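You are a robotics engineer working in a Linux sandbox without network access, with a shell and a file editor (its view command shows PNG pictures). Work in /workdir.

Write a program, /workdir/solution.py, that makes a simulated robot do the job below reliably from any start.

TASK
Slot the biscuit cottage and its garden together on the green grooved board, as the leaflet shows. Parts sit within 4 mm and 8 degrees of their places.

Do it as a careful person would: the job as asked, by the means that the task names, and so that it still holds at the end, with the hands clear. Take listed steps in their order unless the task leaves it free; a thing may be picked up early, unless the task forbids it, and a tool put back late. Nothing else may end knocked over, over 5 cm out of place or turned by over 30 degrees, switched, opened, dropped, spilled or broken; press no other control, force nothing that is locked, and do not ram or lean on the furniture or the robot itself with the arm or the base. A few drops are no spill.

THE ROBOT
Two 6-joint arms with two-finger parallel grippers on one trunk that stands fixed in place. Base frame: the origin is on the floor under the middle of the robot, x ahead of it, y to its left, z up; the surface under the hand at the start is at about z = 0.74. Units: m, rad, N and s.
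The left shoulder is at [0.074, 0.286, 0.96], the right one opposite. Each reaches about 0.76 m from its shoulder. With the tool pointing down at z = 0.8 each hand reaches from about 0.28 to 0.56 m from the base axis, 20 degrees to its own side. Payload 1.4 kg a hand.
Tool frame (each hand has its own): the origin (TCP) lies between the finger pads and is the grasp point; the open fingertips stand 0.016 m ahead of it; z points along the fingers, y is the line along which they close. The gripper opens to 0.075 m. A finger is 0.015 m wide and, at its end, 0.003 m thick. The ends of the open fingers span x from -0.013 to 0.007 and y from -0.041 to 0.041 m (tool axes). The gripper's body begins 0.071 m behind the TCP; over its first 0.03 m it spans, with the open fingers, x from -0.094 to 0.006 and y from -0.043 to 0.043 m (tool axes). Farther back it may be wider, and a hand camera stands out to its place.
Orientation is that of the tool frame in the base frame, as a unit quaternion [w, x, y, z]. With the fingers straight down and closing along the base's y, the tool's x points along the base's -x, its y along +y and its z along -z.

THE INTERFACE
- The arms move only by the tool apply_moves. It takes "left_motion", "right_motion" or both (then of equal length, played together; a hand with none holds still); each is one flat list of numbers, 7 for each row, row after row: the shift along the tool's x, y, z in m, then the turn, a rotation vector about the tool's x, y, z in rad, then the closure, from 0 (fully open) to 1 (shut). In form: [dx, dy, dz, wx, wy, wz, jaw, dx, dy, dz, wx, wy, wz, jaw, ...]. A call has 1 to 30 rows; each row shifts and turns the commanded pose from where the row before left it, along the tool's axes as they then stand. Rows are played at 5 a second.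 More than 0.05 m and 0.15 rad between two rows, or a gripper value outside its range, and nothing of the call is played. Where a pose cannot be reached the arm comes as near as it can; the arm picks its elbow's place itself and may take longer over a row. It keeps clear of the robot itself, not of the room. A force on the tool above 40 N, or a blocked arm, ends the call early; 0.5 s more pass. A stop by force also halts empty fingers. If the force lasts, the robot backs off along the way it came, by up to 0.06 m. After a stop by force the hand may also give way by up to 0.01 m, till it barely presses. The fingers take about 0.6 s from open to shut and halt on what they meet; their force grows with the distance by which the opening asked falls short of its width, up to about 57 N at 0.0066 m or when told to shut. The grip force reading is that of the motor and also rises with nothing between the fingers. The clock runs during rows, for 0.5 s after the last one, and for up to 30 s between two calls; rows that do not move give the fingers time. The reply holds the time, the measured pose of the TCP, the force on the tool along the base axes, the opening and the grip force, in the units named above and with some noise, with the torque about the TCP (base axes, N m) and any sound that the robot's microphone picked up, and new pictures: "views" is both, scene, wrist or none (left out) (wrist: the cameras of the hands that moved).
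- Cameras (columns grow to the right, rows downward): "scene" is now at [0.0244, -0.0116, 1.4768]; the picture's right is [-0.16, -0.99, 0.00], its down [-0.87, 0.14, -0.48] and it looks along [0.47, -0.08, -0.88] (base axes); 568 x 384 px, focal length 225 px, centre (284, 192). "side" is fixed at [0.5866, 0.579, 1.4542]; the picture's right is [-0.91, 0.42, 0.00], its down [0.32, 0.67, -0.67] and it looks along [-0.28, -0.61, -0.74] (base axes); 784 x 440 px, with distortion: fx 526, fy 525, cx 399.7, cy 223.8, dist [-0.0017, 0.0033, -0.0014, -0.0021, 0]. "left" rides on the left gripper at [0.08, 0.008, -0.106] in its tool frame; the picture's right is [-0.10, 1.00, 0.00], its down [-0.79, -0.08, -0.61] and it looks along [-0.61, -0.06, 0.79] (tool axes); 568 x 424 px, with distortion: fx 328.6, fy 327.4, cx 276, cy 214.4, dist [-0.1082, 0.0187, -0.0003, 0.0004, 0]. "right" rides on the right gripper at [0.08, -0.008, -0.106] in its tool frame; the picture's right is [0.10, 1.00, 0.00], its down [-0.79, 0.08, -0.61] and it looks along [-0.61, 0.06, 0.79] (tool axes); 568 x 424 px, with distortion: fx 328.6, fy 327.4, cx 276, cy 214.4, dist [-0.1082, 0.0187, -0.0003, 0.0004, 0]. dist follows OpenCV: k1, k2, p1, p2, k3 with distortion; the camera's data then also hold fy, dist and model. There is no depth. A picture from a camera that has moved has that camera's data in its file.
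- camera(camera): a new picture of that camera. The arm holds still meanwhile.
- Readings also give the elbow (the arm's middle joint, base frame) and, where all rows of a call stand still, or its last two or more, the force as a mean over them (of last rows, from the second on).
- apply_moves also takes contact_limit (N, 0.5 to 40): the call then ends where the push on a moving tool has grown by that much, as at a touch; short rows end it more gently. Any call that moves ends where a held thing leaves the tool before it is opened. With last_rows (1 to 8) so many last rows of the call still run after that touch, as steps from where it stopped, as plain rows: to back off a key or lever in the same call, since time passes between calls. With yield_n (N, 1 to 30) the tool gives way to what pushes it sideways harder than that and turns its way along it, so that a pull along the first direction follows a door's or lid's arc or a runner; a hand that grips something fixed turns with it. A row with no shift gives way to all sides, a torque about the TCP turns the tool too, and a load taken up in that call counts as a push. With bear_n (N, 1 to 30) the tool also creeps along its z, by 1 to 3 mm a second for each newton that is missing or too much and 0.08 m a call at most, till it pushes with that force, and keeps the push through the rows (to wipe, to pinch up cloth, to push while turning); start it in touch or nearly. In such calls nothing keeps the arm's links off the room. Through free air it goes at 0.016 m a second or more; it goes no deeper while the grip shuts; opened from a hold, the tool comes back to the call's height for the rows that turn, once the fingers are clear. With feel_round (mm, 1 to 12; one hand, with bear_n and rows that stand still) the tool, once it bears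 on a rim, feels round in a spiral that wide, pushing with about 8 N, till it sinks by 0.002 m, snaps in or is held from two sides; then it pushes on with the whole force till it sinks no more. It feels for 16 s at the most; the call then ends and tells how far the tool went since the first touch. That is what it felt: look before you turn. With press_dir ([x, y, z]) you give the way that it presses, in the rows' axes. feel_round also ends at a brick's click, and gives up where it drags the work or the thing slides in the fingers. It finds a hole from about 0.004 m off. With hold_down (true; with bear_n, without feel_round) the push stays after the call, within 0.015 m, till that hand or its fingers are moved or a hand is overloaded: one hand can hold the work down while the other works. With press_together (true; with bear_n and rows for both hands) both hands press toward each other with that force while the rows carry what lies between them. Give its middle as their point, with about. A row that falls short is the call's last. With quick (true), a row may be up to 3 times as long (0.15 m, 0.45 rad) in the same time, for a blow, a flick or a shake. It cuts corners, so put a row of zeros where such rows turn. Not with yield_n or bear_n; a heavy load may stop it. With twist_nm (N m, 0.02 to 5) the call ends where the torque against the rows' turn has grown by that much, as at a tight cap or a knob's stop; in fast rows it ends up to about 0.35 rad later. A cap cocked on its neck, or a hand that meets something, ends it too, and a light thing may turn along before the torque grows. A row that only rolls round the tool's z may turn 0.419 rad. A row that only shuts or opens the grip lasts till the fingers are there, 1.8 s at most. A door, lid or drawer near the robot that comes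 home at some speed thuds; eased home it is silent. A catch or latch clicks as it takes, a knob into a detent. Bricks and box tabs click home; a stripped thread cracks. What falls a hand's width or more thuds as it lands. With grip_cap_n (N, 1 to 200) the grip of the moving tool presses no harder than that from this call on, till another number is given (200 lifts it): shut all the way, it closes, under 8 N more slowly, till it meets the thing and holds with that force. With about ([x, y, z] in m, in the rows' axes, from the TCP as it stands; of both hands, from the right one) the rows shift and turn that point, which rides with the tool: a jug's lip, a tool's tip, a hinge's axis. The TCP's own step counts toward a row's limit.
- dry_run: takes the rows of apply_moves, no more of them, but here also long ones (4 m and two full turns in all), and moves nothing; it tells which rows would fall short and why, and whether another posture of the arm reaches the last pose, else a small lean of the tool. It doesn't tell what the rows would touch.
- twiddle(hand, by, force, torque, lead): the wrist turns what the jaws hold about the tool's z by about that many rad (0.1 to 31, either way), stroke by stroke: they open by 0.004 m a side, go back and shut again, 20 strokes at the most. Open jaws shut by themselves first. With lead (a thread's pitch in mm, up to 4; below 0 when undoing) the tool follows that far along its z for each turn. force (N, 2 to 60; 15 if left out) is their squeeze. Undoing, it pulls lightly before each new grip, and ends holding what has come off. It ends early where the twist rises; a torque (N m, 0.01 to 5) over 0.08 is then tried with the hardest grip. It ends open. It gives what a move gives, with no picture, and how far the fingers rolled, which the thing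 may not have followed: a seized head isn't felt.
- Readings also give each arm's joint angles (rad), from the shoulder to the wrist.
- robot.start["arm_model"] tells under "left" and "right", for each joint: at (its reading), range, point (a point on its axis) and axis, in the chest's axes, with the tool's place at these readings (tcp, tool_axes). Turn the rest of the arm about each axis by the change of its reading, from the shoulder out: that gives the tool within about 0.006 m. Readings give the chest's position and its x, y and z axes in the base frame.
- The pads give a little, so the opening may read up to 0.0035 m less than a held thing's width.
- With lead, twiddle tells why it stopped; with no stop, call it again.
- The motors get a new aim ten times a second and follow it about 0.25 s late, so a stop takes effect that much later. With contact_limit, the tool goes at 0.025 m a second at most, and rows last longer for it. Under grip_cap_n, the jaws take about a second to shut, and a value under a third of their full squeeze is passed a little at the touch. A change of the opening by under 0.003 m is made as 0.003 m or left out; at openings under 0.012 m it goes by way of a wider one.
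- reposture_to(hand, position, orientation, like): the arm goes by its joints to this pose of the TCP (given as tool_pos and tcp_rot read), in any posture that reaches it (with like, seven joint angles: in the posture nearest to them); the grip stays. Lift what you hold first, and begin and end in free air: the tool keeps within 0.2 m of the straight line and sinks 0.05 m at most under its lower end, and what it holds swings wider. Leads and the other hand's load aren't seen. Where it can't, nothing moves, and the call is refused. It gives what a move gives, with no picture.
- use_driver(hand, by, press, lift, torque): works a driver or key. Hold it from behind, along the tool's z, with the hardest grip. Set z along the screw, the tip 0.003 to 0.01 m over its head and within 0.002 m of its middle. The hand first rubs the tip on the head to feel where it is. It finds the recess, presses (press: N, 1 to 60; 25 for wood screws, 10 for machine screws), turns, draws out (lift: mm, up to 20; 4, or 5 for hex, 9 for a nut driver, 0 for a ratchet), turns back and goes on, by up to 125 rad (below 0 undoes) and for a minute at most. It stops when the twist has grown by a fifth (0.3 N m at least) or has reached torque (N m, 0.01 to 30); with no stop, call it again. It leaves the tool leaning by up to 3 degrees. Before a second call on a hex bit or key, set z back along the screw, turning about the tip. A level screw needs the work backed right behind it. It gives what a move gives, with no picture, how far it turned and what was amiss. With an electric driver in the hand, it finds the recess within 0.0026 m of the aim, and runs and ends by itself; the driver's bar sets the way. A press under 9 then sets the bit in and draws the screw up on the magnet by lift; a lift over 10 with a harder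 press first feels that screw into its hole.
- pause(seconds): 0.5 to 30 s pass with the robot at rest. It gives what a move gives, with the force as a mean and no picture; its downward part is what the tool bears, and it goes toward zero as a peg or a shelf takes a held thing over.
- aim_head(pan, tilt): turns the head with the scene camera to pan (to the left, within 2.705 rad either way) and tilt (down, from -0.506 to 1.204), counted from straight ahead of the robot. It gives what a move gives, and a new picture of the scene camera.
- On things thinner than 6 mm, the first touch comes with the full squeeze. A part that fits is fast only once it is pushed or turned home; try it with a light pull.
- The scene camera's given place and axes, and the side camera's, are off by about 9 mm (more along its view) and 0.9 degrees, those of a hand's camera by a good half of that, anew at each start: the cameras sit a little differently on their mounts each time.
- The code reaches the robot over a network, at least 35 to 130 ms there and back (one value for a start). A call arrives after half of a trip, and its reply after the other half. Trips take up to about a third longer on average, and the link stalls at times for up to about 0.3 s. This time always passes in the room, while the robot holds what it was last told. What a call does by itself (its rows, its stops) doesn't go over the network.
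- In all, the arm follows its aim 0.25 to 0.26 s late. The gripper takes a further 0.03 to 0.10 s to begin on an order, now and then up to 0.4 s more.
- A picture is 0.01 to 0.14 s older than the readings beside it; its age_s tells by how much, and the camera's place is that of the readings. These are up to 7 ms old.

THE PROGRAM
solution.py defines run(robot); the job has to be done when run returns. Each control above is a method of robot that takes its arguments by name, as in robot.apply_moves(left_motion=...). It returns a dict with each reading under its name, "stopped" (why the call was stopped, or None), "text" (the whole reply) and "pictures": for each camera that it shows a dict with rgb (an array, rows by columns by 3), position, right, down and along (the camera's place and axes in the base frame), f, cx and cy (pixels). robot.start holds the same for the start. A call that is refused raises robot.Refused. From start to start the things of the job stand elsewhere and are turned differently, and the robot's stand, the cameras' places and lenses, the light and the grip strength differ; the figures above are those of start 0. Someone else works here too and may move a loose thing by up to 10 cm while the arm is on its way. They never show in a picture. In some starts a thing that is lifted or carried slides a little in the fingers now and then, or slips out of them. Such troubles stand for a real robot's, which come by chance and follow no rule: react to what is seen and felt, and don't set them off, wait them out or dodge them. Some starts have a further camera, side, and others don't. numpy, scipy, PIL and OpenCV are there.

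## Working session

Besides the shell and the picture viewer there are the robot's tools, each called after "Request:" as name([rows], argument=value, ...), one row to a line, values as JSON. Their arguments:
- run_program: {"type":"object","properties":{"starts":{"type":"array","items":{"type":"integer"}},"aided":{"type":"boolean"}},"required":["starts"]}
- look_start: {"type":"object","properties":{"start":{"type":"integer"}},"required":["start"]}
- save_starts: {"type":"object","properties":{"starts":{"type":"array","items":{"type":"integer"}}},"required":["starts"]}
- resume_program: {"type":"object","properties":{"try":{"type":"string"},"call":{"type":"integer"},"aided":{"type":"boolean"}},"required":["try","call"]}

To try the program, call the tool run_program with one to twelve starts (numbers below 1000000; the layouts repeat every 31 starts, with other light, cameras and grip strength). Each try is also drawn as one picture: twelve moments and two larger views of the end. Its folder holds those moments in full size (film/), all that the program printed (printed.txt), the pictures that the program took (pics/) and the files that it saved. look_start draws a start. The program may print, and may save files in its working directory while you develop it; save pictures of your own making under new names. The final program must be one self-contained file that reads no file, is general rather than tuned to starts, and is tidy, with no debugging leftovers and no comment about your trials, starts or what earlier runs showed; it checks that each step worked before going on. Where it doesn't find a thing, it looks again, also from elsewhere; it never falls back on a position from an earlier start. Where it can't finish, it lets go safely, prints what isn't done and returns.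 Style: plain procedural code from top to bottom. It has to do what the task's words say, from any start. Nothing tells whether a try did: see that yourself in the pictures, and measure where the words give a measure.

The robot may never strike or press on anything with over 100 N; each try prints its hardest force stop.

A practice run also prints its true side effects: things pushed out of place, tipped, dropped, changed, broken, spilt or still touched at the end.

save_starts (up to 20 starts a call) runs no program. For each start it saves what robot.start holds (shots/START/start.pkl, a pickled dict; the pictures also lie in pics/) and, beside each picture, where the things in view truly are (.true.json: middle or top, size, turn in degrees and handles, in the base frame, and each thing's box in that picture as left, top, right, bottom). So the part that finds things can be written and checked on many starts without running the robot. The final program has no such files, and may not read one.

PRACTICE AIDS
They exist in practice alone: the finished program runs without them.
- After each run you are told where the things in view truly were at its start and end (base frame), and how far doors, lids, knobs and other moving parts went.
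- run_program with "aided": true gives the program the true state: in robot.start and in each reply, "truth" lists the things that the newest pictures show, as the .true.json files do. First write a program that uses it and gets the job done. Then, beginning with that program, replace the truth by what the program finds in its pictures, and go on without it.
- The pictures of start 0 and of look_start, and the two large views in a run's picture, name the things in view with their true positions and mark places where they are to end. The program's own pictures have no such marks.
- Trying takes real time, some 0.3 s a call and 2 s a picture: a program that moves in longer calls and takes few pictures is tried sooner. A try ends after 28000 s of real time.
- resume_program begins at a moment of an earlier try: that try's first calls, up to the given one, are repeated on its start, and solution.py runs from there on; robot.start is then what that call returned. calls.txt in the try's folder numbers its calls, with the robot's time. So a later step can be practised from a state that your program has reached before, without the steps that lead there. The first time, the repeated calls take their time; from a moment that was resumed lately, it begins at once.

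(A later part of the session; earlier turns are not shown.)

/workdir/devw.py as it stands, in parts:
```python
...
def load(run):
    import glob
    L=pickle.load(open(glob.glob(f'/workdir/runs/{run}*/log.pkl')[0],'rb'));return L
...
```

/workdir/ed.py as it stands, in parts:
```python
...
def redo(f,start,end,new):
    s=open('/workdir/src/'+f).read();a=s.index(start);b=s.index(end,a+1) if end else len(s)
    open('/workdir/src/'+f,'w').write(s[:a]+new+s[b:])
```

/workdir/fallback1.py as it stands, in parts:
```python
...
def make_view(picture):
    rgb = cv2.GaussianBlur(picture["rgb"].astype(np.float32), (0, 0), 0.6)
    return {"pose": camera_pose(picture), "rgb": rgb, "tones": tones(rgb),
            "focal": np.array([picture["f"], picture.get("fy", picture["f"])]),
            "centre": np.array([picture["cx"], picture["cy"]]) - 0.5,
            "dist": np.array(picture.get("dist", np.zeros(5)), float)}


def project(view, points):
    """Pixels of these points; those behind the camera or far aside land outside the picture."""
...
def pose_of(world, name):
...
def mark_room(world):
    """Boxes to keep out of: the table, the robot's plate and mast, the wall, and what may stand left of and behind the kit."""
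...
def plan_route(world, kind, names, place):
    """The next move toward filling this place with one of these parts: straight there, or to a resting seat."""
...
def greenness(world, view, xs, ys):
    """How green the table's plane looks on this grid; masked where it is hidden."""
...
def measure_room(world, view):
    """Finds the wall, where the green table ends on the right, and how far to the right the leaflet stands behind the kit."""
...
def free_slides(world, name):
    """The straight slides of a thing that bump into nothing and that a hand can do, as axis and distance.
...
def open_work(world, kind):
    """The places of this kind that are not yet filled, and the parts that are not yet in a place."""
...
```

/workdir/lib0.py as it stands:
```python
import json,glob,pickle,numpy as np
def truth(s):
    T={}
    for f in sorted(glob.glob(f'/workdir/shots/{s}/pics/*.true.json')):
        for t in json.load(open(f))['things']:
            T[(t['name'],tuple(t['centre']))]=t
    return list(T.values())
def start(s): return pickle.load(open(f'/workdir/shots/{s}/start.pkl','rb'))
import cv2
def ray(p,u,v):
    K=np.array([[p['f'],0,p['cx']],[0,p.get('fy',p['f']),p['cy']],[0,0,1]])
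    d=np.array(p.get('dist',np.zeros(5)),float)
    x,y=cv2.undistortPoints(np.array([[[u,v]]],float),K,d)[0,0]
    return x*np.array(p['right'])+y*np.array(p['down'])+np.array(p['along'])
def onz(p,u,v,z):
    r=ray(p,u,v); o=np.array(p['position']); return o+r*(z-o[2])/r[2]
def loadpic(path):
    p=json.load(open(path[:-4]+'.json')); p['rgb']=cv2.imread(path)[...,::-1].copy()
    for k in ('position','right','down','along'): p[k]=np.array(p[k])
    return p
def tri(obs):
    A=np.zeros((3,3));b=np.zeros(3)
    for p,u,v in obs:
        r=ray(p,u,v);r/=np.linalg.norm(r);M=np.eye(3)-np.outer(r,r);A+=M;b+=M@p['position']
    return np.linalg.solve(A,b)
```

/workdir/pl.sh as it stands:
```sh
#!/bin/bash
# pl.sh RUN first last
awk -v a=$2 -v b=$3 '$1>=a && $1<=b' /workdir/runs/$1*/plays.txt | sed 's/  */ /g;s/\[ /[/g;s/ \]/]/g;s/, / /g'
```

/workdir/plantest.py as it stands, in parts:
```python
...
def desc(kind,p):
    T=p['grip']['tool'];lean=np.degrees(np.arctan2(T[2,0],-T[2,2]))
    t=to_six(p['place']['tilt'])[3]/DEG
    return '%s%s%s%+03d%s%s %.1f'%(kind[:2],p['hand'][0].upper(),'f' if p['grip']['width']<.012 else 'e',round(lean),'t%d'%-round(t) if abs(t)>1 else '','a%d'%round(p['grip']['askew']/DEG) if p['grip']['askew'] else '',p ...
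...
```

View /workdir/v/o.png

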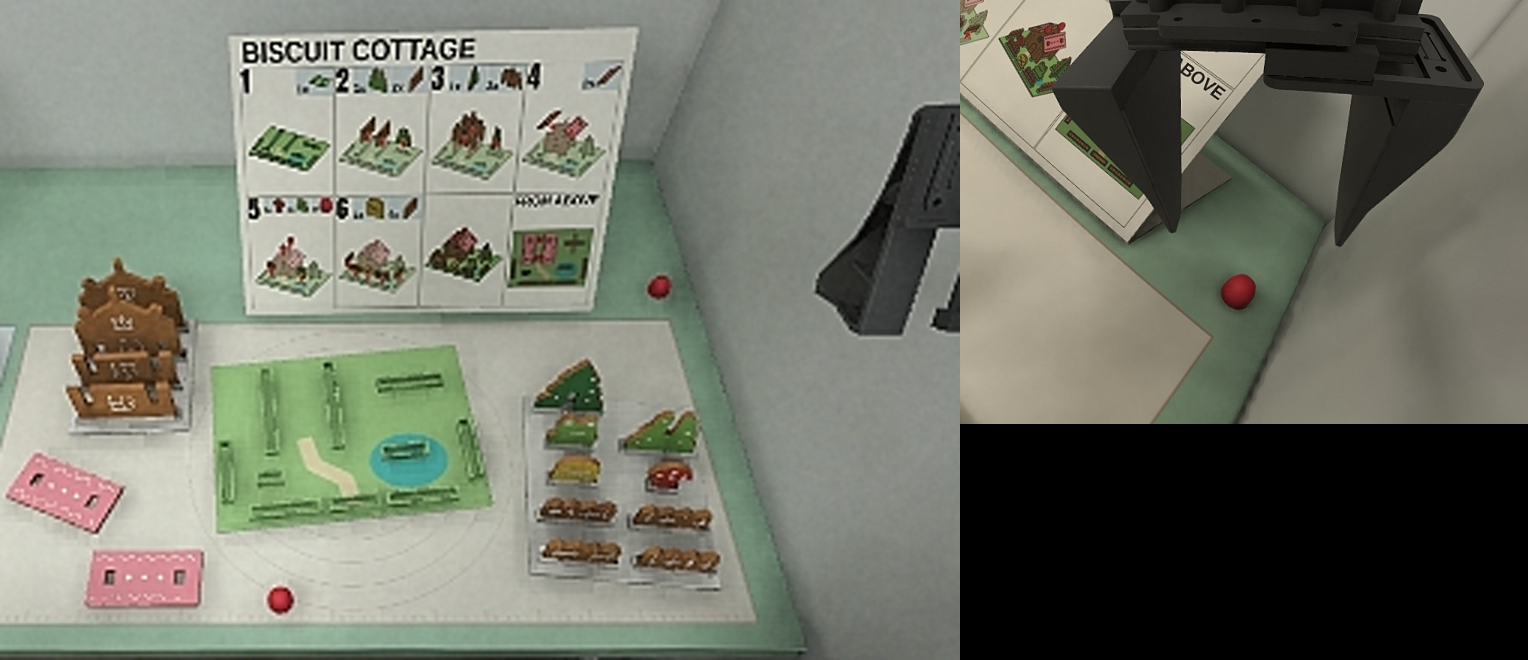

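```bash
cd /workdir && cat > v/s103b.py <<'EOF'
import sys,time; sys.path.insert(0,'/workdir')
from devw import *
import devrun,core
S=pickle.load(open('runs/053_start103/steps.pkl','rb'));print([(s['call'],s['kind']) for s in S][-4:])
w=[s for s in S if s['call']==453][0]['world'];w['failed']=[]
place=open_work(w,'gumdrop')[0][0]
for lf in(-.378,-.36,-.345,-.33,-.3):
    w['leaflet']=lf;mark_room(w);t=time.time()
    p=plan_route(w,'gumdrop',['gumdrop 2'],place)
    s=list(islice(free_slides(w,'gumdrop 2'),3))
    print(lf,p and devrun.desc(p),p and p['grip']['askew']/DEG,[(a.round(2),d) for a,d in s],round(time.time()-t))
EOF
cd v && OMP_NUM_THREADS=1 python3 - <<'EOF'
import os;os.chdir('/workdir');exec(open('v/s103b.py').read())
EOF
cat /workdir/plantest.py | head -50; python3 -c "
import json;L=json.load(open('/workdir/layout.json'))
for k,v in L.items(): print(k,round(v['wall'],3),round(v['leaflet'],3),v['gum'])"
```

```text
[(403, 'toadstool'), (426, 'frog'), (453, 'gumdrop'), (455, 'cleft tree')]
-0.378 None None [] 33
-0.36 gumdrop 2 right edge-49 at [-9.  1. 18.] tilt 0 cost 3.9 to None [ 260. -200.] -9.0 [] 43
-0.345 gumdrop 2 right edge-49 at [-9.  1. 18.] tilt 0 cost 2.5 to None [ 260. -200.] -9.0 [(array([1.  , 0.09, 0.  ]), 0.04), (array([ 0.91, -0.42, -0.  ]), 0.04), (array([ 0.87, -0.5 , -0.  ]), 0.04)] 40
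-0.33 gumdrop 2 right edge-49 at [-9.  1. 18.] tilt 0 cost 2.5 to None [ 260. -200.] -9.0 [(array([0.96, 0.26, 0.  ]), 0.04), (array([0.98, 0.18, 0.  ]), 0.04), (array([1.  , 0.09, 0.  ]), 0.04)] 29
-0.3 gumdrop 2 right edge-49 at [-9.  1. 18.] tilt 0 cost 2.5 to None [ 260. -200.] -9.0 [(array([0.82, 0.58, 0.  ]), 0.04), (array([0.86, 0.5 , 0.  ]), 0.04), (array([0.9 , 0.43, 0.  ]), 0.04)] 22
"""kinematic plan test: plantest.py SEED [layouts or run names]; rakes are simulated"""
from devw import *
import time,sys,json,core,glob,copy
from multiprocessing import Pool
def desc(kind,p):
    T=p['grip']['tool'];lean=np.degrees(np.arctan2(T[2,0],-T[2,2]))
    t=to_six(p['place']['tilt'])[3]/DEG
    return '%s%s%s%+03d%s%s %.1f'%(kind[:2],p['hand'][0].upper(),'f' if p['grip']['width']<.012 else 'e',round(lean),'t%d'%-round(t) if abs(t)>1 else '','a%d'%round(p['grip']['askew']/DEG) if p['grip']['askew'] else '',p['cost'])
OUT=[]
def rake(w,n,axis,d):
    r=next(plan_rake(w,n,axis,d),None)
    if r is None: return False
    P=pose_of(w,n);way=P[:3,:3]@axis;z=(P@r[1])[:3,2]
    OUT.append('RAKE %s %s %.0fmm@%.0f z%.0f'%(n[:2],r[0][0],d*1e3,np.degrees(np.arctan2(way[1],way[0])),np.degrees(np.arccos(-z[2]))))
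    w['things'][n]['local']=shift(*way*d)@P;w['drawn']+=way*d*(n=='board');return True
def take(w,p):
    k=w['things'][p['pick']['name']]['kind'];direct=any(p['place']['local'] is q for q in PLACES[k])
    if p['cost']>2.2 or not direct or abs(p['place']['tilt'][2,1])>.05: OUT.append(desc(k,p)+('' if direct else '>'))
    put(w,p['pick']['name'],k,p['place']['parent'],p['place']['local'],GROOVE_PLAY);return True
core.rake=rake;core.take=take;core.deliver=lambda w,p:True
def world_of(s,seed):
    if '_' in s:
        w=copy.deepcopy(pickle.load(open(glob.glob(f'/workdir/runs/{s}*/steps.pkl')[0],'rb'))[0]['world']);w['drawn']=np.zeros(3);return w
    s=int(s);st=start(s);w=true_world(st,truth(s));lay=json.load(open('/workdir/layout.json'))[str(s)];w['wall']=lay['wall'];w['leaflet']=lay['leaflet'];mark_room(w);rng=np.random.default_rng(s+seed*100)
    for h in HANDS: w['bias'][h+' error']=rng.normal(0,.025,6)
    for i,(x,y) in enumerate(lay['gum']): put(w,f'gumdrop {i+1}','gumdrop',None,shift(x,max(y,lay['wall']+.014),.74),on_table(1,1))
    return w
def one(s):
    w=world_of(s,int(sys.argv[1]));OUT.clear();t0=time.time();b=pose_of(w,'board').copy()
    for kind in ORDER:
        if not build(w,kind): OUT.append(kind+' ******')
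    return_board(w)
    return '%s %.2f %4d '%(s,b[0,3],np.degrees(np.arctan2(b[1,0],b[0,0])))+'|'.join(OUT)+' %ds'%(time.time()-t0)
if __name__=='__main__':
    for l in Pool(2).imap(one,sys.argv[2:] or list(map(str,range(31)))): print(l,flush=True)
0 -0.445 -0.129 [[0.261, -0.213], [0.223, -0.357]]
1 -0.445 -0.256 [[0.317, -0.169], [0.26, -0.306]]
2 -0.445 -0.383 [[0.49, -0.4], [0.251, -0.137]]
3 -0.445 -0.327 [[0.459, -0.406], [0.24, -0.315]]
4 -0.445 -0.327 [[0.34, -0.135], [0.32, -0.277]]
5 -0.445 -0.14 [[0.541, -0.139], [0.27, -0.14]]
6 -0.495 -0.294 [[0.59, -0.2], [0.308, -0.373]]
7 -0.445 -0.219 [[0.359, -0.272], [0.3, 0.055]]
8 -0.545 -0.25 [[0.35, -0.435], [0.323, -0.288]]
9 -0.445 -0.23 [[0.353, -0.204], [0.325, -0.322]]
10 -0.445 -0.248 [[0.299, 0.059], [0.677, -0.388]]
11 -0.495 -0.254 [[0.326, -0.342], [0.47, -0.475]]
12 -0.495 -0.243 [[0.283, -0.297], [0.58, -0.477]]
13 -0.495 -0.41 [[0.348, -0.447], [0.297, -0.041]]
14 -0.495 -0.25 [[0.3, -0.38], [0.285, -0.235]]
15 -0.495 -0.607 [[0.254, -0.402], [0.242, -0.307]]
16 -0.445 -0.371 [[0.324, -0.381], [0.309, -0.072]]
17 -0.445 -0.306 [[0.385, -0.37], [0.369, -0.195]]
18 -0.445 -0.196 [[0.394, -0.244], [0.346, -0.334]]
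19 -0.445 -0.131 [[0.252, -0.315], [0.248, -0.228]]
20 -0.495 -0.19 [[0.305, -0.237], [0.488, -0.454]]
21 -0.495 -0.25 [[0.378, -0.481], [0.201, -0.001]]
22 -0.445 -0.265 [[0.346, -0.404], [0.224, -0.357]]
23 -0.495 -0.302 [[0.286, -0.056], [0.265, -0.232]]
24 -0.445 -0.258 [[0.337, -0.385], [0.29, -0.231]]
25 -0.495 -0.25 [[0.334, -0.405], [0.53, -0.462]]
26 -0.445 -0.151 [[0.47, -0.422], [0.255, -0.242]]
27 -0.545 -0.25 [[0.335, -0.445], [0.303, -0.395]]
28 -0.545 -0.325 [[0.62, -0.51], [0.26, -0.355]]
29 -0.445 -0.134 [[0.765, -0.265], [0.359, -0.258]]
30 -0.495 -0.447 [[0.388, -0.328], [0.373, -0.457]]
```

```bash
cd /workdir && cat > v/leaf.py <<'EOF'
import sys,glob; sys.path.insert(0,'/workdir')
from devw import *
import os
seen={};
for d in sorted(glob.glob('runs/0[2-5]*_start*/steps.pkl'),reverse=True):
    s=int(d.split('start')[1].split('/')[0])
    if s%31 in seen or not os.path.exists(d.replace('steps','log')): continue
    try:
        S=pickle.load(open(d,'rb'));L=pickle.load(open(d.replace('steps','log'),'rb'))
        if not S or L[0]['camera']!='scene' or S[0]['kind']!='cleft tree': continue
    except Exception as e: continue
    w=S[0]['world'];p=dict(L[0]['pic']);p['rgb']=cv2.imdecode(p['rgb'],1)
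    seen[s%31]=(s,w,p)
pickle.dump(seen,open('v/heads.pkl','wb'));print(sorted(seen))
EOF
python3 v/leaf.py; cat > v/leaf2.py <<'EOF'
import sys,glob; sys.path.insert(0,'/workdir')
from devw import *
seen=pickle.load(open('v/heads.pkl','rb'));ims=[]
for k in sorted(seen):
    s,w,p=seen[k];v=make_view(p);v['camera']='scene camera';v['pose']=pose_of(w,'scene camera')
    xs=np.arange(.9,.5,-.002);ys=np.arange(0.0,-.6,-.002)
    g=np.stack(np.meshgrid(xs,ys,[TABLE_Z],indexing='ij'),-1)[:,:,0];px=project(v,g.reshape(-1,3)).reshape(len(xs),len(ys),2).astype('f4')
    im=cv2.remap(p['rgb'],px[...,0],px[...,1],cv2.INTER_LINEAR)[:,:,::-1].copy()
    back=w['corners'][1,0]+.015
    cv2.line(im,(0,int((.9-back)/.002)),(300,int((.9-back)/.002)),(0,0,255),1)
    if 'leaflet' in w: cv2.line(im,(int(-w['leaflet']/.002),0),(int(-w['leaflet']/.002),200),(255,0,0),1)
    cv2.putText(im,str(s),(260,195),0,.5,(0,0,0),1);ims.append(im)
while len(ims)%5: ims.append(ims[0]*0)
cv2.imwrite('v/o.png',np.vstack([np.hstack(ims[i:i+5]) for i in range(0,len(ims),5)]))
EOF
python3 v/leaf2.py
```

```text
[0, 1, 2, 3, 4, 5, 6, 7, 8, 9, 10, 11, 12, 16, 17, 18, 19, 20, 21, 22, 23, 24, 25, 26, 28, 29]
```

View /workdir/v/o.png

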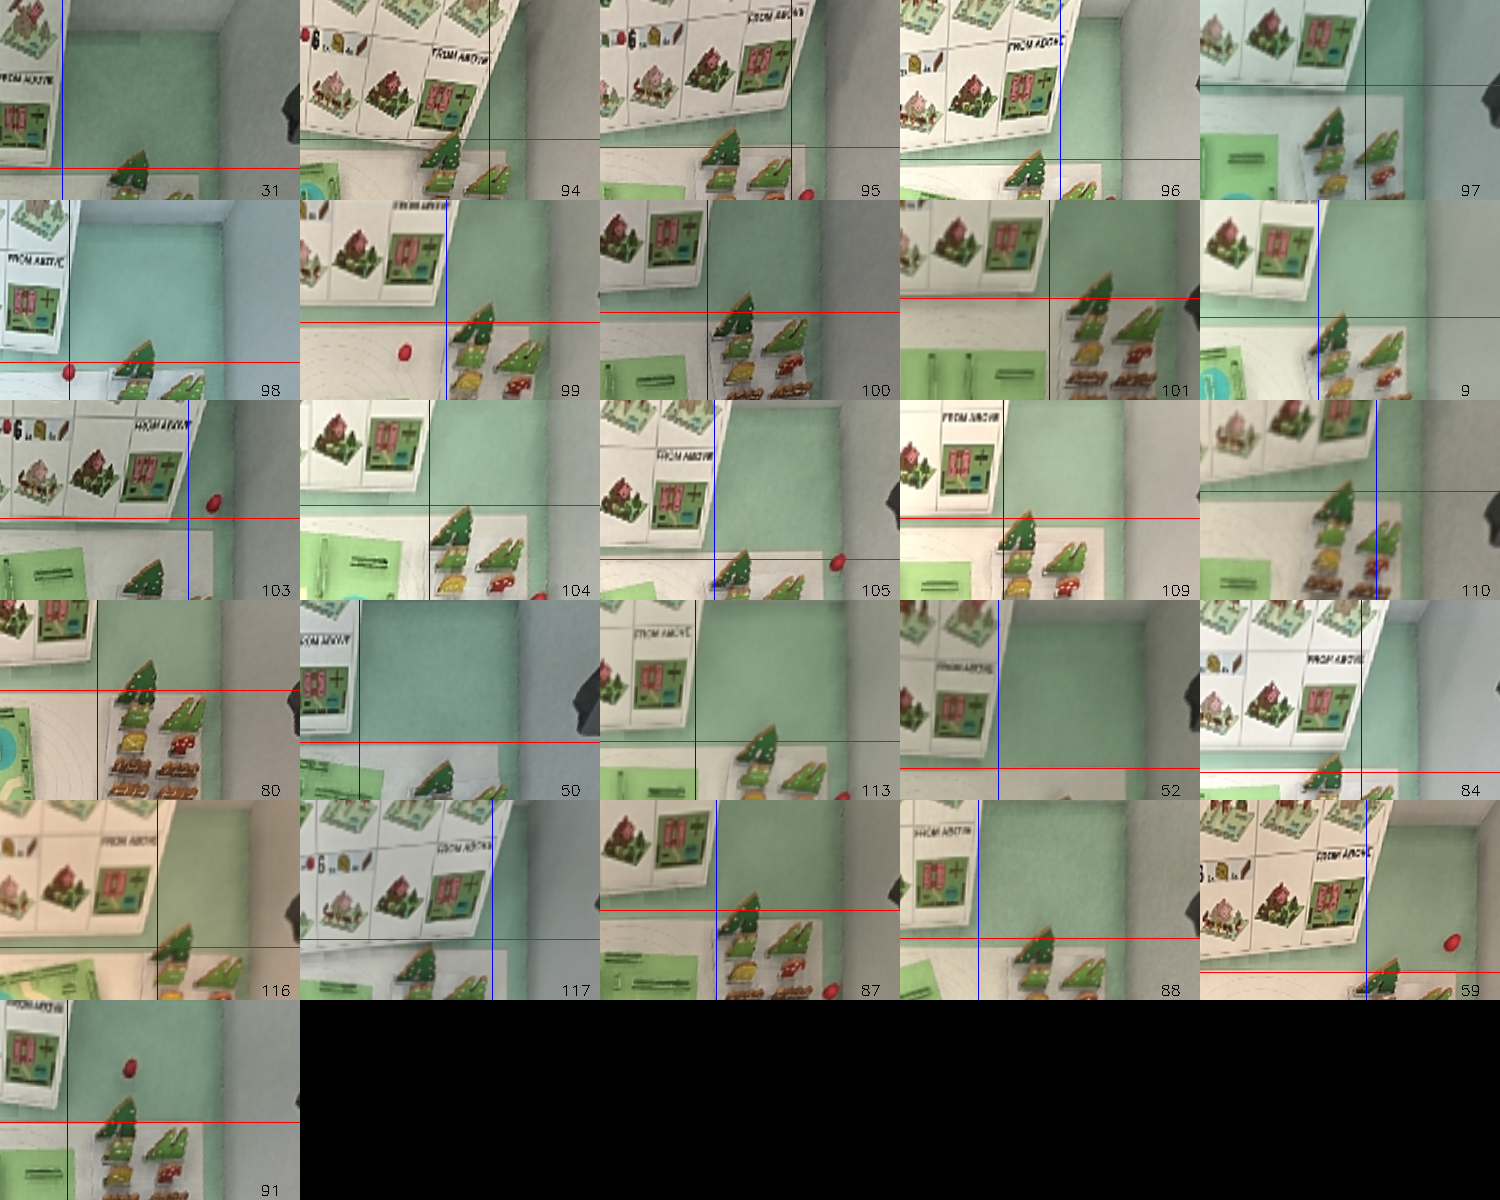

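```bash
cd /workdir && cat ed.py && cp -r src src_v7 && python3 - <<'EOF'
from ed import *
redo('i_look','def measure_room','def distinct','''def measure_room(world, view):
    """Finds the wall, where the green table ends on the right, and follows the leaflet's right edge down to its foot."""
    view["pose"], ys = pose_of(world, view["camera"]), np.arange(-0.64, 0.1, MM)
    green = greenness(world, view, np.arange(0.3, 0.7, 0.01), ys)
    rise = np.median([np.convolve(row, np.hanning(15), "same") for row in np.diff(green).filled(0)], axis=0)
    edge = rise[:np.searchsorted(ys, -0.38)].argmax()
    grey, mint = np.ma.median(green[:, edge - 15:edge - 8]), np.ma.median(green[:, edge + 8:edge + 15])
    mark_room(world)
    behind = greenness(world, view, world["corners"][1, 0] + np.arange(0.13, 0, -0.005), ys)[:, edge + 20:]
    ends = [ys[edge + 20 + (np.convolve(white, np.ones(10), "same") > 5).argmax()]
            for white in (np.abs(behind - grey) < (mint - grey) / 2).filled(False)]
    foot = np.median(ends[:5])
    for end in ends[5:]:
        foot = end if -2 * MM < end - foot < 8 * MM else foot
    world["wall"], world["leaflet"] = ys[edge], foot - 5 * MM
    mark_room(world)


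''')
EOF
cat > v/leaf3.py <<'EOF'
import re
src=open('v/leaf2.py').read().replace("    if 'leaflet' in w:","    w.setdefault('wall',-.44);w.setdefault('leaflet',-.3);o=w['leaflet'];measure_room(w,v);print(s,round((w['leaflet']-o)*1e3),end=' | ')\n    if 1:")
exec(src)
EOF
python3 v/leaf3.py
```

```text
def sub(f,*pairs):
    s=open('/workdir/src/'+f).read()
    for a,b in pairs:
        assert s.count(a)==1,(f,s.count(a),a)
        s=s.replace(a,b)
    open('/workdir/src/'+f,'w').write(s)
def redo(f,start,end,new):
    s=open('/workdir/src/'+f).read();a=s.index(start);b=s.index(end,a+1) if end else len(s)
    open('/workdir/src/'+f,'w').write(s[:a]+new+s[b:])
31 125 | 94 -250 | 95 -246 | 96 -309 | 97 111 | 98 -491 | 99 119 | 100 0 | 101 -330 | 9 -392 | 103 10 | 104 -371 | 105 -401 | 109 -422 | 110 208 | 80 0 | 50 -510 | 113 120 | 52 -433 | 84 -307 | 116 -315 | 117 -244 | 87 -397 | 88 -1 | 59 -296 | 91 -242 | Traceback (most recent call last):
  File "<stdin>", line 2, in <module>
  File "/workdir/ed.py", line 8, in redo
    s=open('/workdir/src/'+f).read();a=s.index(start);b=s.index(end,a+1) if end else len(s)
      ~~~~^^^^^^^^^^^^^^^^^^^
FileNotFoundError: [Errno 2] No such file or directory: '/workdir/src/i_look'
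```

```bash
cd /workdir && sed -i "s#'/workdir/src/'+f#'/workdir/src/'+f.removesuffix('.py')+'.py'#g" ed.py && python3 - <<'EOF'
from ed import *
redo('i_look','def measure_room','def distinct','''def measure_room(world, view):
    """Finds the wall, where the green table ends on the right, and follows the leaflet's right edge down to its foot."""
    view["pose"], ys = pose_of(world, view["camera"]), np.arange(-0.64, 0.1, MM)
    green = greenness(world, view, np.arange(0.3, 0.7, 0.01), ys)
    rise = np.median([np.convolve(row, np.hanning(15), "same") for row in np.diff(green).filled(0)], axis=0)
    edge = rise[:np.searchsorted(ys, -0.38)].argmax()
    grey, mint = np.ma.median(green[:, edge - 15:edge - 8]), np.ma.median(green[:, edge + 8:edge + 15])
    mark_room(world)
    behind = greenness(world, view, world["corners"][1, 0] + np.arange(0.13, 0, -0.005), ys)[:, edge + 20:]
    ends = [ys[edge + 20 + (np.convolve(white, np.ones(10), "same") > 5).argmax()]
            for white in (np.abs(behind - grey) < (mint - grey) / 2).filled(False)]
    foot = np.median(ends[:5])
    for end in ends[5:]:
        foot = end if -2 * MM < end - foot < 8 * MM else foot
    world["wall"], world["leaflet"] = ys[edge], foot - 5 * MM
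    mark_room(world)


''')
EOF
cat src/f_world.py | sed -n 1,110p; sed -i "s/o=w\['leaflet'\];/o=w['leaflet'];w['joints']={h:PARK[h] for h in HANDS};/" v/leaf3.py; python3 v/leaf3.py
```

```text
# ---------------------------------------------------------------- what is where (a Kalman filter)
# Each thing (shoulders and cameras too) has a pose in its parent's frame and six unknowns: the error
# of that pose. Each arm has twelve more: the lasting errors of its joint readings, and their play.

def spread(x, y, z, roll, pitch, yaw):
    """A covariance from uncertainties in mm and degrees."""
    return np.diag(np.square([x * MM, y * MM, z * MM, roll * DEG, pitch * DEG, yaw * DEG]))


def on_table(shift_mm, turn_deg):
    return spread(shift_mm, shift_mm, 0.01, 0.01, 0.01, turn_deg)


JOINT_ERROR, JOINT_PLAY, TOOL_ERROR = 0.045, 0.0025, 4 * MM
SHOULDER_ERROR = spread(15, 15, 15, 1e-4, 1e-4, 1e-4)
MOUNT_ERROR = spread(3, 4, 6, 0.35, 0.35, 0.35)
HEAD_ERROR = spread(8, 8, 10, 0.7, 0.7, 0.7)
FIT_ERROR = spread(0.15, 0.15, 0.15, 0.07, 0.07, 0.07)
EDGE_ON_ERROR = spread(3, 0, 3, 0, 3, 0)
SIZE_ERROR = 0.003
GROOVE_PLAY = spread(0.8, 0.4, 0.15, 0.5, 0.15, 0.4)
GOOD_SHARE, CLEARLY_BETTER = 0.45, 1.28
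ENOUGH = (0.7, 0.5, 0.0)


def reset_unknowns(world, name, cov):
    if name not in world["slots"]:
        world["slots"][name] = slice(len(world["cov"]), len(world["cov"]) + 6)
        world["cov"] = np.pad(world["cov"], (0, 6))
    slot = world["slots"][name]
    world["cov"][slot, :] = world["cov"][:, slot] = 0
    world["cov"][slot, slot] = cov


def put(world, name, kind, parent, local, cov):
    world["things"][name] = {"kind": kind, "parent": parent, "local": local}
    reset_unknowns(world, name, cov)


def loosen(world, name, cov):
    slot = world["slots"][name]
    world["cov"][slot, slot] += cov


def read_pose(reading, hand):
    w, x, y, z = reading[hand + "_tcp_rot"]
    pose = shift(*reading[hand + "_tool_pos"])
    pose[:3, :3] = Rotation.from_quat([x, y, z, w]).as_matrix()
    return pose


def joint_bias(world, hand):
    return world["bias"][hand + " error"] + world["bias"][hand + " play"]


def shoulder_of(world, hand):
    return world["things"][hand + " shoulder"]["local"]


def true_joints(world, hand):
    return world["joints"][hand] + joint_bias(world, hand)


def take_reading(world, reading):
    """Notes where the arms are; a joint that has moved has taken up its play anew."""
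    world["reading"] = reading
    for hand in HANDS:
        joints = joints_for(SHOULDER[hand], read_pose(reading, hand))
        kept = np.exp(-np.abs(joints - world["joints"].get(hand, joints)) / 0.02)
        world["joints"][hand] = joints
        slot = world["slots"][hand + " play"]
        world["bias"][hand + " play"] *= kept
        world["cov"][slot, :] *= kept[:, None]
        world["cov"][:, slot] *= kept
        world["cov"][slot, slot] += np.diag((1 - kept ** 2) * JOINT_PLAY ** 2)


def new_world(robot):
    """The arms as they read at the start: their joints may be well off, but the tools lie near where they read."""
    world = {"robot": robot, "things": {}, "slots": {}, "cov": np.zeros((0, 0)), "bias": {}, "joints": {},
             "aim": {}, "jaw": {}, "lens": {}, "random": np.random.default_rng(0), "failed": [], "drawn": np.zeros(3),
             "corners": np.array([(0.45, -0.33, TABLE_Z), (0.45, 0.2, TABLE_Z)]), "wall": -1.0, "leaflet": -1.0}
    for hand in HANDS:
        for name, sigma in ((hand + " error", JOINT_ERROR), (hand + " play", JOINT_PLAY)):
            world["bias"][name] = np.zeros(6)
            reset_unknowns(world, name, np.eye(6) * sigma ** 2)
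        put(world, hand + " shoulder", None, None, SHOULDER[hand], SHOULDER_ERROR)
        world["aim"][hand], world["jaw"][hand] = read_pose(robot.start, hand), 0.0
        picture = robot.start["pictures"].get(hand) or robot.camera(camera=hand)["pictures"][hand]
        world["lens"][hand] = make_view(picture)
        put(world, hand + " camera", None, hand, inv(world["aim"][hand]) @ camera_pose(picture), MOUNT_ERROR)
    take_reading(world, robot.start)
    for hand in HANDS:
        rates = rates_of(world, hand, pose_of(world, hand))[:3]
        both = world["cov"] @ rates.T
        world["cov"] -= both @ np.linalg.solve(rates @ both + np.eye(3) * TOOL_ERROR ** 2, both.T)
    return world


def pose_of(world, name):
    if name is None:
        return np.eye(4)
    if name in HANDS:
        return links_at(shoulder_of(world, name), true_joints(world, name))[-1]
    thing = world["things"][name]
    return pose_of(world, thing["parent"]) @ thing["local"]


def rates_of(world, name, frame):
    """How a thing moves, in this frame, with each of the filter's unknowns."""
31 22 | 94 41 | 95 13 | 96 18 | 97 37 | 98 19 | 99 24 | 100 22 | 101 27 | 9 29 | 103 36 | 104 29 | 105 22 | 109 27 | 110 21 | 80 16 | 50 16 | 113 19 | 52 28 | 84 30 | 116 32 | 117 37 | 87 20 | 88 20 | 59 26 | 91 24 | 
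```

View /workdir/v/o.png

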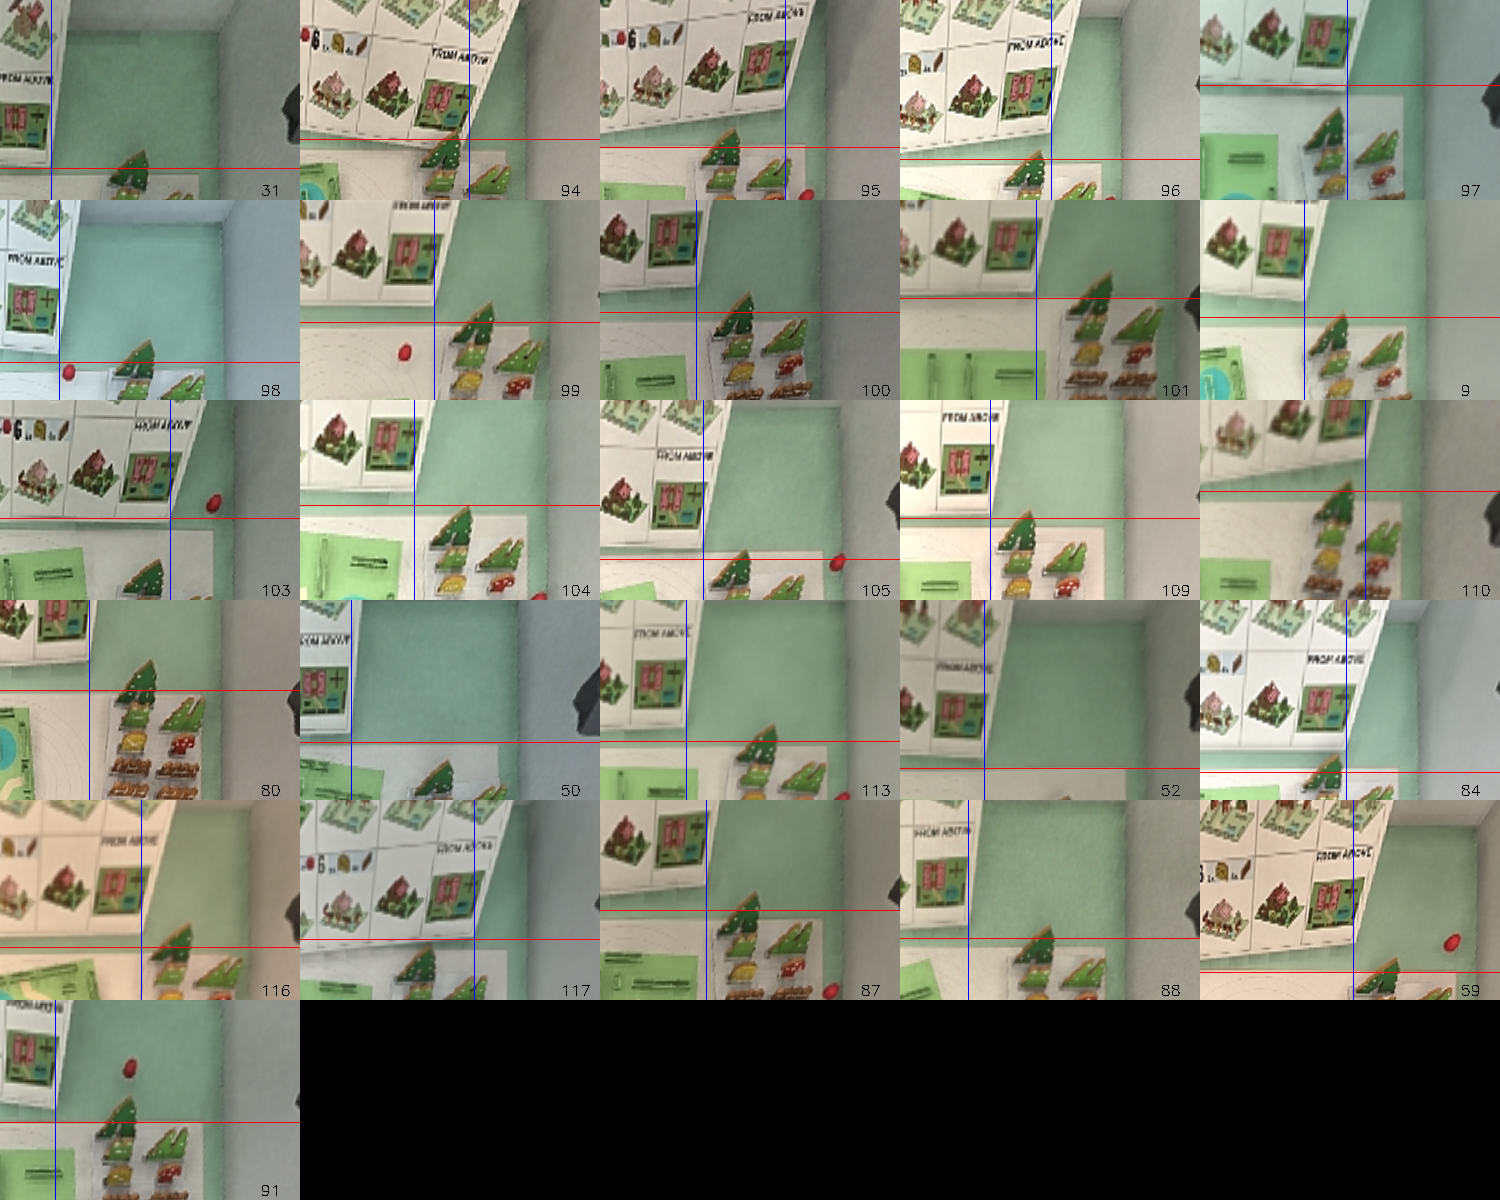

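```bash
cd /workdir && sed -i 's/ys\[edge\], foot - 5 \* MM/ys[edge], foot - 8 * MM/' src/i_look.py && ls runs/052_start104/pics | grep png | awk -F_ '{printf "%s ", $1"_"substr($2,1,1)}' | tail -c 700; echo; grep -n "TAKE gumdrop\|set .* gumdrop\|took" runs/053_start104/dev.txt | tail -18 | head -9| cut -c1-150;  awk '{print}' runs/052_start104/calls.txt | sed -n '470,622p' | awk '{printf "%s:%d%s ", $1,$2,substr($4,1,1)}'
```

```text
4_l 276_l 278_l 280_l 282_l 284_l 285_l 287_l 289_l 292_l 310_l 314_l 318_l 329_l 331_l 347_l 351_l 354_r 367_l 368_r 370_r 372_r 374_r 380_l 383_l 385_l 396_r 397_l 399_l 401_l 403_l 405_l 407_l 409_l 416_r 419_r 421_r 435_l 436_r 438_r 440_r 442_r 444_r 451_l 452_l 453_r 458_l 459_r 461_r 463_r 465_r 472_l 473_l 474_r 477_l 480_r 482_r 493_l 494_r 496_r 498_r 500_r 502_r 504_r 506_r 508_r 513_l 517_l 519_r 530_l 531_r 533_r 536_r 541_l 544_l 548_r 565_l 566_r 572_l 575_l 577_r 580_l 584_r 588_l 590_s 592_l 596_r 598_l 601_r 604_r 607_r 609_r 612_l 614_r 617_l 619_r 621_r 623_r 627_l 629_r 633_r 635_l 637_l 640_r 643_l 646_r 649_l 651_l 654_r 656_r 659_r 661_l 664_l 666_l 670_r 673_r 675_l 
276: 632  took True 0.057 7.5 call 341
304: 686  took True 0.0566 10.0 call 372
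334: 743  took True 0.0423 10.3 call 407
360: 799  took True 0.0409 8.5 call 436
377: 828 TAKE gumdrop 2 right edge-35 at [-6.  0. 18.] tilt 0 cost 0.3 to board [-45.  70.] call 450
385: 838  took True 0.0238 4.1 call 457
404: 887  set True gumdrop 2 misfit [0.2 0.1] pre 2.2/0.5/2 call 479 t 821.0
405: 933 TAKE gumdrop 1 right edge+7 at [ 1.  3. 21.] tilt 0 cost 2.9 to None [ 260. -200.] call 479
413: 961  took True 0.0255 3.5 call 493
470:774c 471:782a 472:783c 473:784a 474:786a 475:787a 476:790a 477:791a 478:792a 479:797a 480:804a 481:805a 482:812a 483:812c 484:813c 485:814a 486:814c 487:815a 488:815c 489:817a 490:818a 491:820a 492:821a 493:821c 494:822a 495:825a 496:825c 497:862a 498:863a 499:863c 500:864a 501:866a 502:867a 503:869a 504:870a 505:871a 506:872a 507:874a 508:875a 509:876a 510:878a 511:885a 512:885a 513:895a 514:901a 515:904a 516:904c 517:904c 518:905a 519:907a 520:908a 521:909a 522:909c 523:910a 524:913a 525:913c 526:920a 527:920c 528:927a 529:932a 530:932c 531:940a 532:947a 533:949a 534:950c 535:957a 536:962a 537:962c 538:967a 539:967c 540:974a 541:974c 542:983a 543:990a 544:992a 545:993c 546:999a 547:999c 548:1006a 549:1008a 550:1008c 551:1016a 552:1017a 553:1017c 554:1024a 555:1024c 556:1028a 557:1028c 558:1037a 559:1043a 560:1043c 561:1048a 562:1048c 563:1056a 564:1061a 565:1061c 566:1065a 567:1065c 568:1069a 569:1069c 570:1074a 571:1074c 572:1080a 573:1083a 574:1083c 575:1088a 576:1088c 577:1098a 578:1105a 579:1108a 580:1108c 581:1113a 582:1113c 583:1125a 584:1125c 585:1132a 586:1136a 587:1136c 588:1139a 589:1140c 590:1147a 591:1149a 592:1149c 593:1156a 594:1160a 595:1160c 596:1164a 597:1164c 598:1171a 599:1176a 600:1176c 601:1183a 602:1183c 603:1190a 604:1191a 605:1191c 606:1196a 607:1196c 608:1200a 609:1200c 610:1204a 611:1204c 612:1209a 613:1216a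 614:1220a 615:1220c 616:1227a 617:1233a 618:1233c 619:1237a 620:1238c 621:1242a 622:1247a 
```

```bash
cd /workdir && python3 - <<'EOF'
import cv2,numpy as np,glob
ims=[]
for n in('548_right','565_left','566_right','572_left','575_left','590_scene'):
    im=cv2.imread(f'runs/052_start104/pics/{n}.png');im=im if 'scene' in n else im[::-1,::-1];im=cv2.resize(im,(520,388)).copy();cv2.putText(im,n,(5,20),0,.7,(0,255,255),2);ims.append(im)
cv2.imwrite('v/o.png',np.vstack([np.hstack(ims[:3]),np.hstack(ims[3:])]))
EOF
sed -n 405,440p runs/053_start104/dev.txt | cut -c1-160; bash pl.sh 053_start104 481 497 | cut -c1-60,120-200
```

```text
 933 TAKE gumdrop 1 right edge+7 at [ 1.  3. 21.] tilt 0 cost 2.9 to None [ 260. -200.] call 479
 950   travel right True [ 0.495 -0.454  0.804] lead [3.2 0.5 5.7] [ 0.   0.4 -0.4] call 481
 951    pic 121 right gumdrop 1 0.86 rel 2.7 own [-1.1 -0.6  0. ] [0.  0.  0.3] 
 952    reach True [0.8 1.  2.1] [-0.1  0.2 -0.1] call 484
 954    reach True [-0.3 -1.4 -0.4] [ 0.4 -0.4 -0.1] call 486
 956    reach True [-0.   0.5 -0.5] [-0.2  0.3 -0.1] call 489
 958    squeezed 25.5 3.6
 961    reach True [ 0.9 -1.  -2.6] [-0.1 -0.1  0. ] call 493
 961  took True 0.0255 3.5 call 493
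 969   travel left True [0.353 0.329 1.146] lead [ 0.5 -2.1 -1.6] [-0.  -0.1 -0.1] call 494
 979   travel right True [ 0.326 -0.151  0.776] lead [-1.6 -0.8  4.6] [0.4 0.2 0.2] call 496
 984   travel left True [0.285 0.006 0.854] lead [1.4 2.  2.1] [-0.2  0.4 -0.1] call 497
 984   watch left True dist 311.0
 985    pic 122 left  gumdrop 1 0.97 rel 0.6 own [-0.1  0.   0.1] [-0.  -0.3  0.1] 
 986    pic 123 right gumdrop 1 0.98 rel 1.4 own [-1.1 -0.7  0.5] [-0.3  0.8 -0.2] 
 991   line True 16.6/3.1/4 7.3/1.4/5 5.9/1.0/4 4.6/1.3/4 3.8/0.9/4 3.6/0.9/3
 992   lower True 3.6/0.9/3 1.1/0.2/6
 994    pic 124 left  gumdrop 1 1.0 rel 0.9 own [0.2 0.  0.1] [-0.  -1.1  0.3] 
 996    reach True [-1.5 -1.1  2.9] [ 0.4 -0.2  0.1] call 509
 997    pic 125 left  gumdrop 1 1.0 rel 4.2 own [0.3 2.9 0. ] [-0. -0. -0.] 
 997  set True gumdrop 1 misfit [251.4   0.1] pre 3.7/3.6/3 call 510 t 904.9
 997 TAKE gumdrop 1 left edge-21 at [-3.  0. 18.] tilt 0 cost 0.1 to board [-45.   1.] call 510
1001   travel right True [ 0.329 -0.309  1.155] lead [ 1.5 -2.1 -0.3] [ 0.2 -0.1 -0.2] call 511
1005   travel left True [ 0.325 -0.148  0.805] lead [ 3.2 -0.9  5. ] [-0.2  0.6  0.4] call 512
1006    pic 126 left  gumdrop 1 0.85 rel 4.3 own [0.1 0.1 0. ] [-0.  0. -0.] 
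1006    reach True [-0.5  0.5 -3.1] [ 0.3 -0.3 -0.6] call 513
1006    reach True [-2.7  0.9 -2.5] [-0.4 -0.4 -0.1] call 514
1007    reach True [-0.9  0.6 -0.8] [-0.3 -0.2  0.2] call 515
1010    squeezed 24.3 3.1
1012    reach True [-0.5 -0.6 -0.2] [0.2 0.2 0.1] call 519
1012  took True 0.0243 2.5 call 519
1016   travel left True [0.487 0.003 0.893] lead [-2.1  1.  -1.5] [-0.5 -0.6  0.4] call 520
1030   travel right True [ 0.485 -0.087  0.927] lead [-4.  -2.9  3.3] [0.4 0.3 0.1] call 522
1030   watch right True dist 216.0
1031    pic 127 right board 0.68 rel 2.1 own [-0.4  0.1 -0. ] [-0.  0.  0.] 
1031    pic 127 right gumdrop 1 0.85 rel 1.1 own [0.3 0.1 0.2] [0. 0. 0.] 
481 r t 857.1 pos [480.2 -449.4 805.] lead [-3.5 -2.4 -5.1] .16 1.01 -0.33 -0.52] F [1.1 0.5 0.8] 31.8 0.1
483 r t 858.5 pos [475. -452.2 798.3] lead [-1.9 -2.9 -1.9] 1.2 0.98 -0.34 -0.54] F [1.5 0.2 -0.3] 31.8 0.1
484 r t 859.5 pos [475.3 -452.5 798.8] lead [-0.8 -2.9 0.3] 7 1.2 0.98 -0.34 -0.54] F [1.1 0.0 0.3] 31.8 0.1
485 r t 861.3 pos [478.1 -461.2 781.2] lead [-2.2 -2. -4.7] .92 -0.34 -0.56] F [-1.0 0.0 -0.3] 31.8 0.0
486 r t 862.5 pos [477.3 -461. 775.9] lead [-3.1 -1. -5.3] [0.9 -0.34 -0.57] F [0.3 0.6 0.1] 31.8 0.0
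487 r t 864.0 pos [475.8 -462.6 762.5] lead [-2.3 -2.7 -5.8]21 0.89 -0.34 -0.57] F [-1.8 1.4 0.0] 31.8 0.5
488 r t 865.0 pos [476.1 -463.1 762.5] lead [-1.8 -3.8 -6.4]2 0.89 -0.34 -0.57] F [-2.6 1.5 1.1] 31.8 0.1
489 r t 866.0 pos [476.4 -463.6 762.3] lead [-1.6 -4.5 -6.9].2 0.89 -0.34 -0.57] F [1.5 2.1 2.6] 31.8 0.0
490 r t 867.5 pos [478.1 -465.2 761.6] lead [-3.3 -2.9 -6.2]2 0.88 -0.34 -0.57] F [2.0 0.2 1.9] 25.5 3.1
491 r t 868.5 pos [478. -465.3 761.6] lead [-3.2 -2.8 -6.2]  0.88 -0.34 -0.57] F [1.6 0.8 2.8] 25.5 3.6
492 r t 870.1 pos [475. -465.1 774.7] lead [-0.4 -2.9 2.7] [ 0.92 -0.33 -0.57] F [0.1 -0.4 -0.8] 25.5 3.8
493 r t 871.4 pos [477.4 -465.6 786.4] lead [0.1 -2.6 -0.1] 19 0.94 -0.33 -0.57] F [8.7 -1.2 -2.0] 25.5 3.5
494 l t 878.2 pos [337.8 328.1 1156.5] lead [-1.7 -2.1 0.4] 1 0.86 -0.2 0.1] F [1.4 -1.1 3.0] 74.7 0.0
496 r t 888.0 pos [315.1 -156.2 774.9] lead [-2.4 -1.2 -4.1].02 0.85 0.16 1.88] F [1.2 -0.4 0.2] 25.5 3.0
497 l t 893.7 pos [263.7 6.7 864.6] lead [-1.8 -1.6 -2.1] [-68 -0.85 -0.77 -1.48] F [1.6 -0.2 -0.4] 74.7 0.1
```

View /workdir/v/o.png

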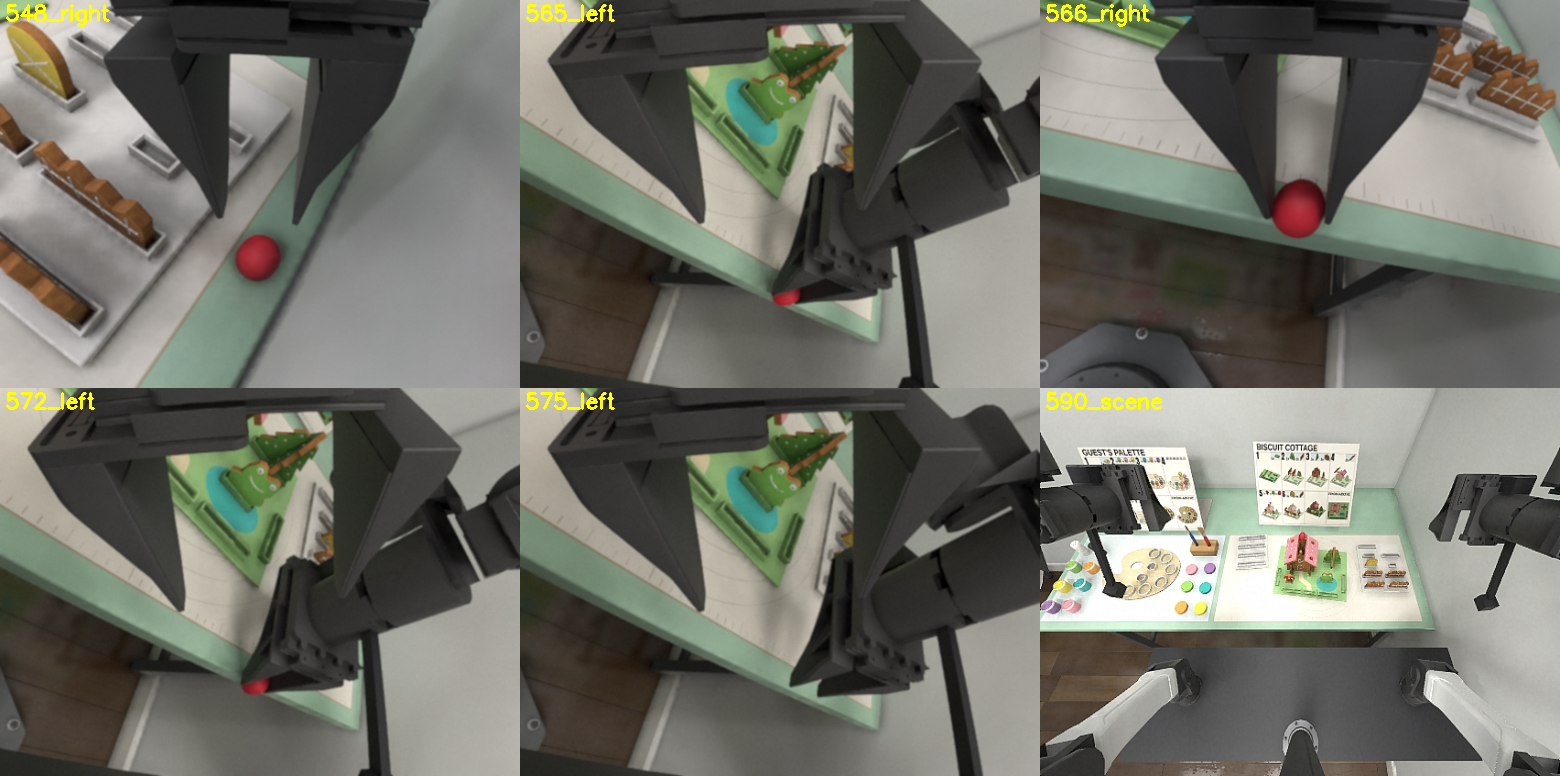

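```bash
cd /workdir && ls runs/052_start105/pics | grep png | awk -F_ '{printf "%s ", $1"_"substr($2,1,1)}' | tail -c 420; echo; grep -n "TAKE gable" runs/053_start105/dev.txt | cut -c1-150;  sed -n '215,300p' runs/052_start105/calls.txt | awk '{printf "%s:%d%s ", $1,$2,substr($4,1,1)}'
```

```text
072_r 074_r 076_r 078_r 080_r 082_r 088_l 091_l 094_l 109_r 110_l 112_l 114_l 116_l 119_l 125_r 128_r 131_l 141_r 142_l 144_l 146_l 151_r 155_r 157_r 169_l 170_r 172_r 190_l 193_l 198_l 211_r 212_l 214_l 216_l 233_r 236_r 238_l 252_s 254_l 256_l 260_r 262_l 264_r 268_l 271_r 273_r 277_l 280_l 283_r 287_l 290_l 292_l 294_l 298_l 301_l 304_l 308_l 310_l 313_l 316_l 318_l 322_l 324_l 327_l 329_r 331_r 333_r 335_r 338_r 
199: 387 TAKE gable 3 left edge-21 at [ 25.  -2. 104.] tilt 0 cost 0.1 to board [-45.   1.] call 198
225: 451 TAKE gable 4 left edge-28 at [ 25.  -3. 104.] tilt 0 cost 0.2 to board [-45.  70.] call 234
215:398a 216:401a 217:402a 218:406a 219:406c 220:413a 221:413c 222:418a 223:418c 224:426a 225:431a 226:431c 227:439a 228:439c 229:442a 230:443c 231:452a 232:459a 233:459c 234:464a 235:469a 236:469c 237:472a 238:472c 239:481a 240:487a 241:487c 242:495a 243:500a 244:500c 245:506a 246:511a 247:511c 248:521a 249:527a 250:527c 251:535a 252:539a 253:539c 254:543a 255:543c 256:547a 257:547c 258:556a 259:559a 260:559c 261:567a 262:569a 263:569c 264:577a 265:579a 266:579c 267:586a 268:588a 269:588c 270:591a 271:591c 272:599a 273:601a 274:601c 275:610a 276:611a 277:611c 278:617a 279:617c 280:625a 281:626a 282:627c 283:630a 284:630c 285:637a 286:638a 287:638c 288:643a 289:643c 290:646a 291:646c 292:652a 293:652c 294:655a 295:655c 296:659a 297:659c 298:665a 299:670a 
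```

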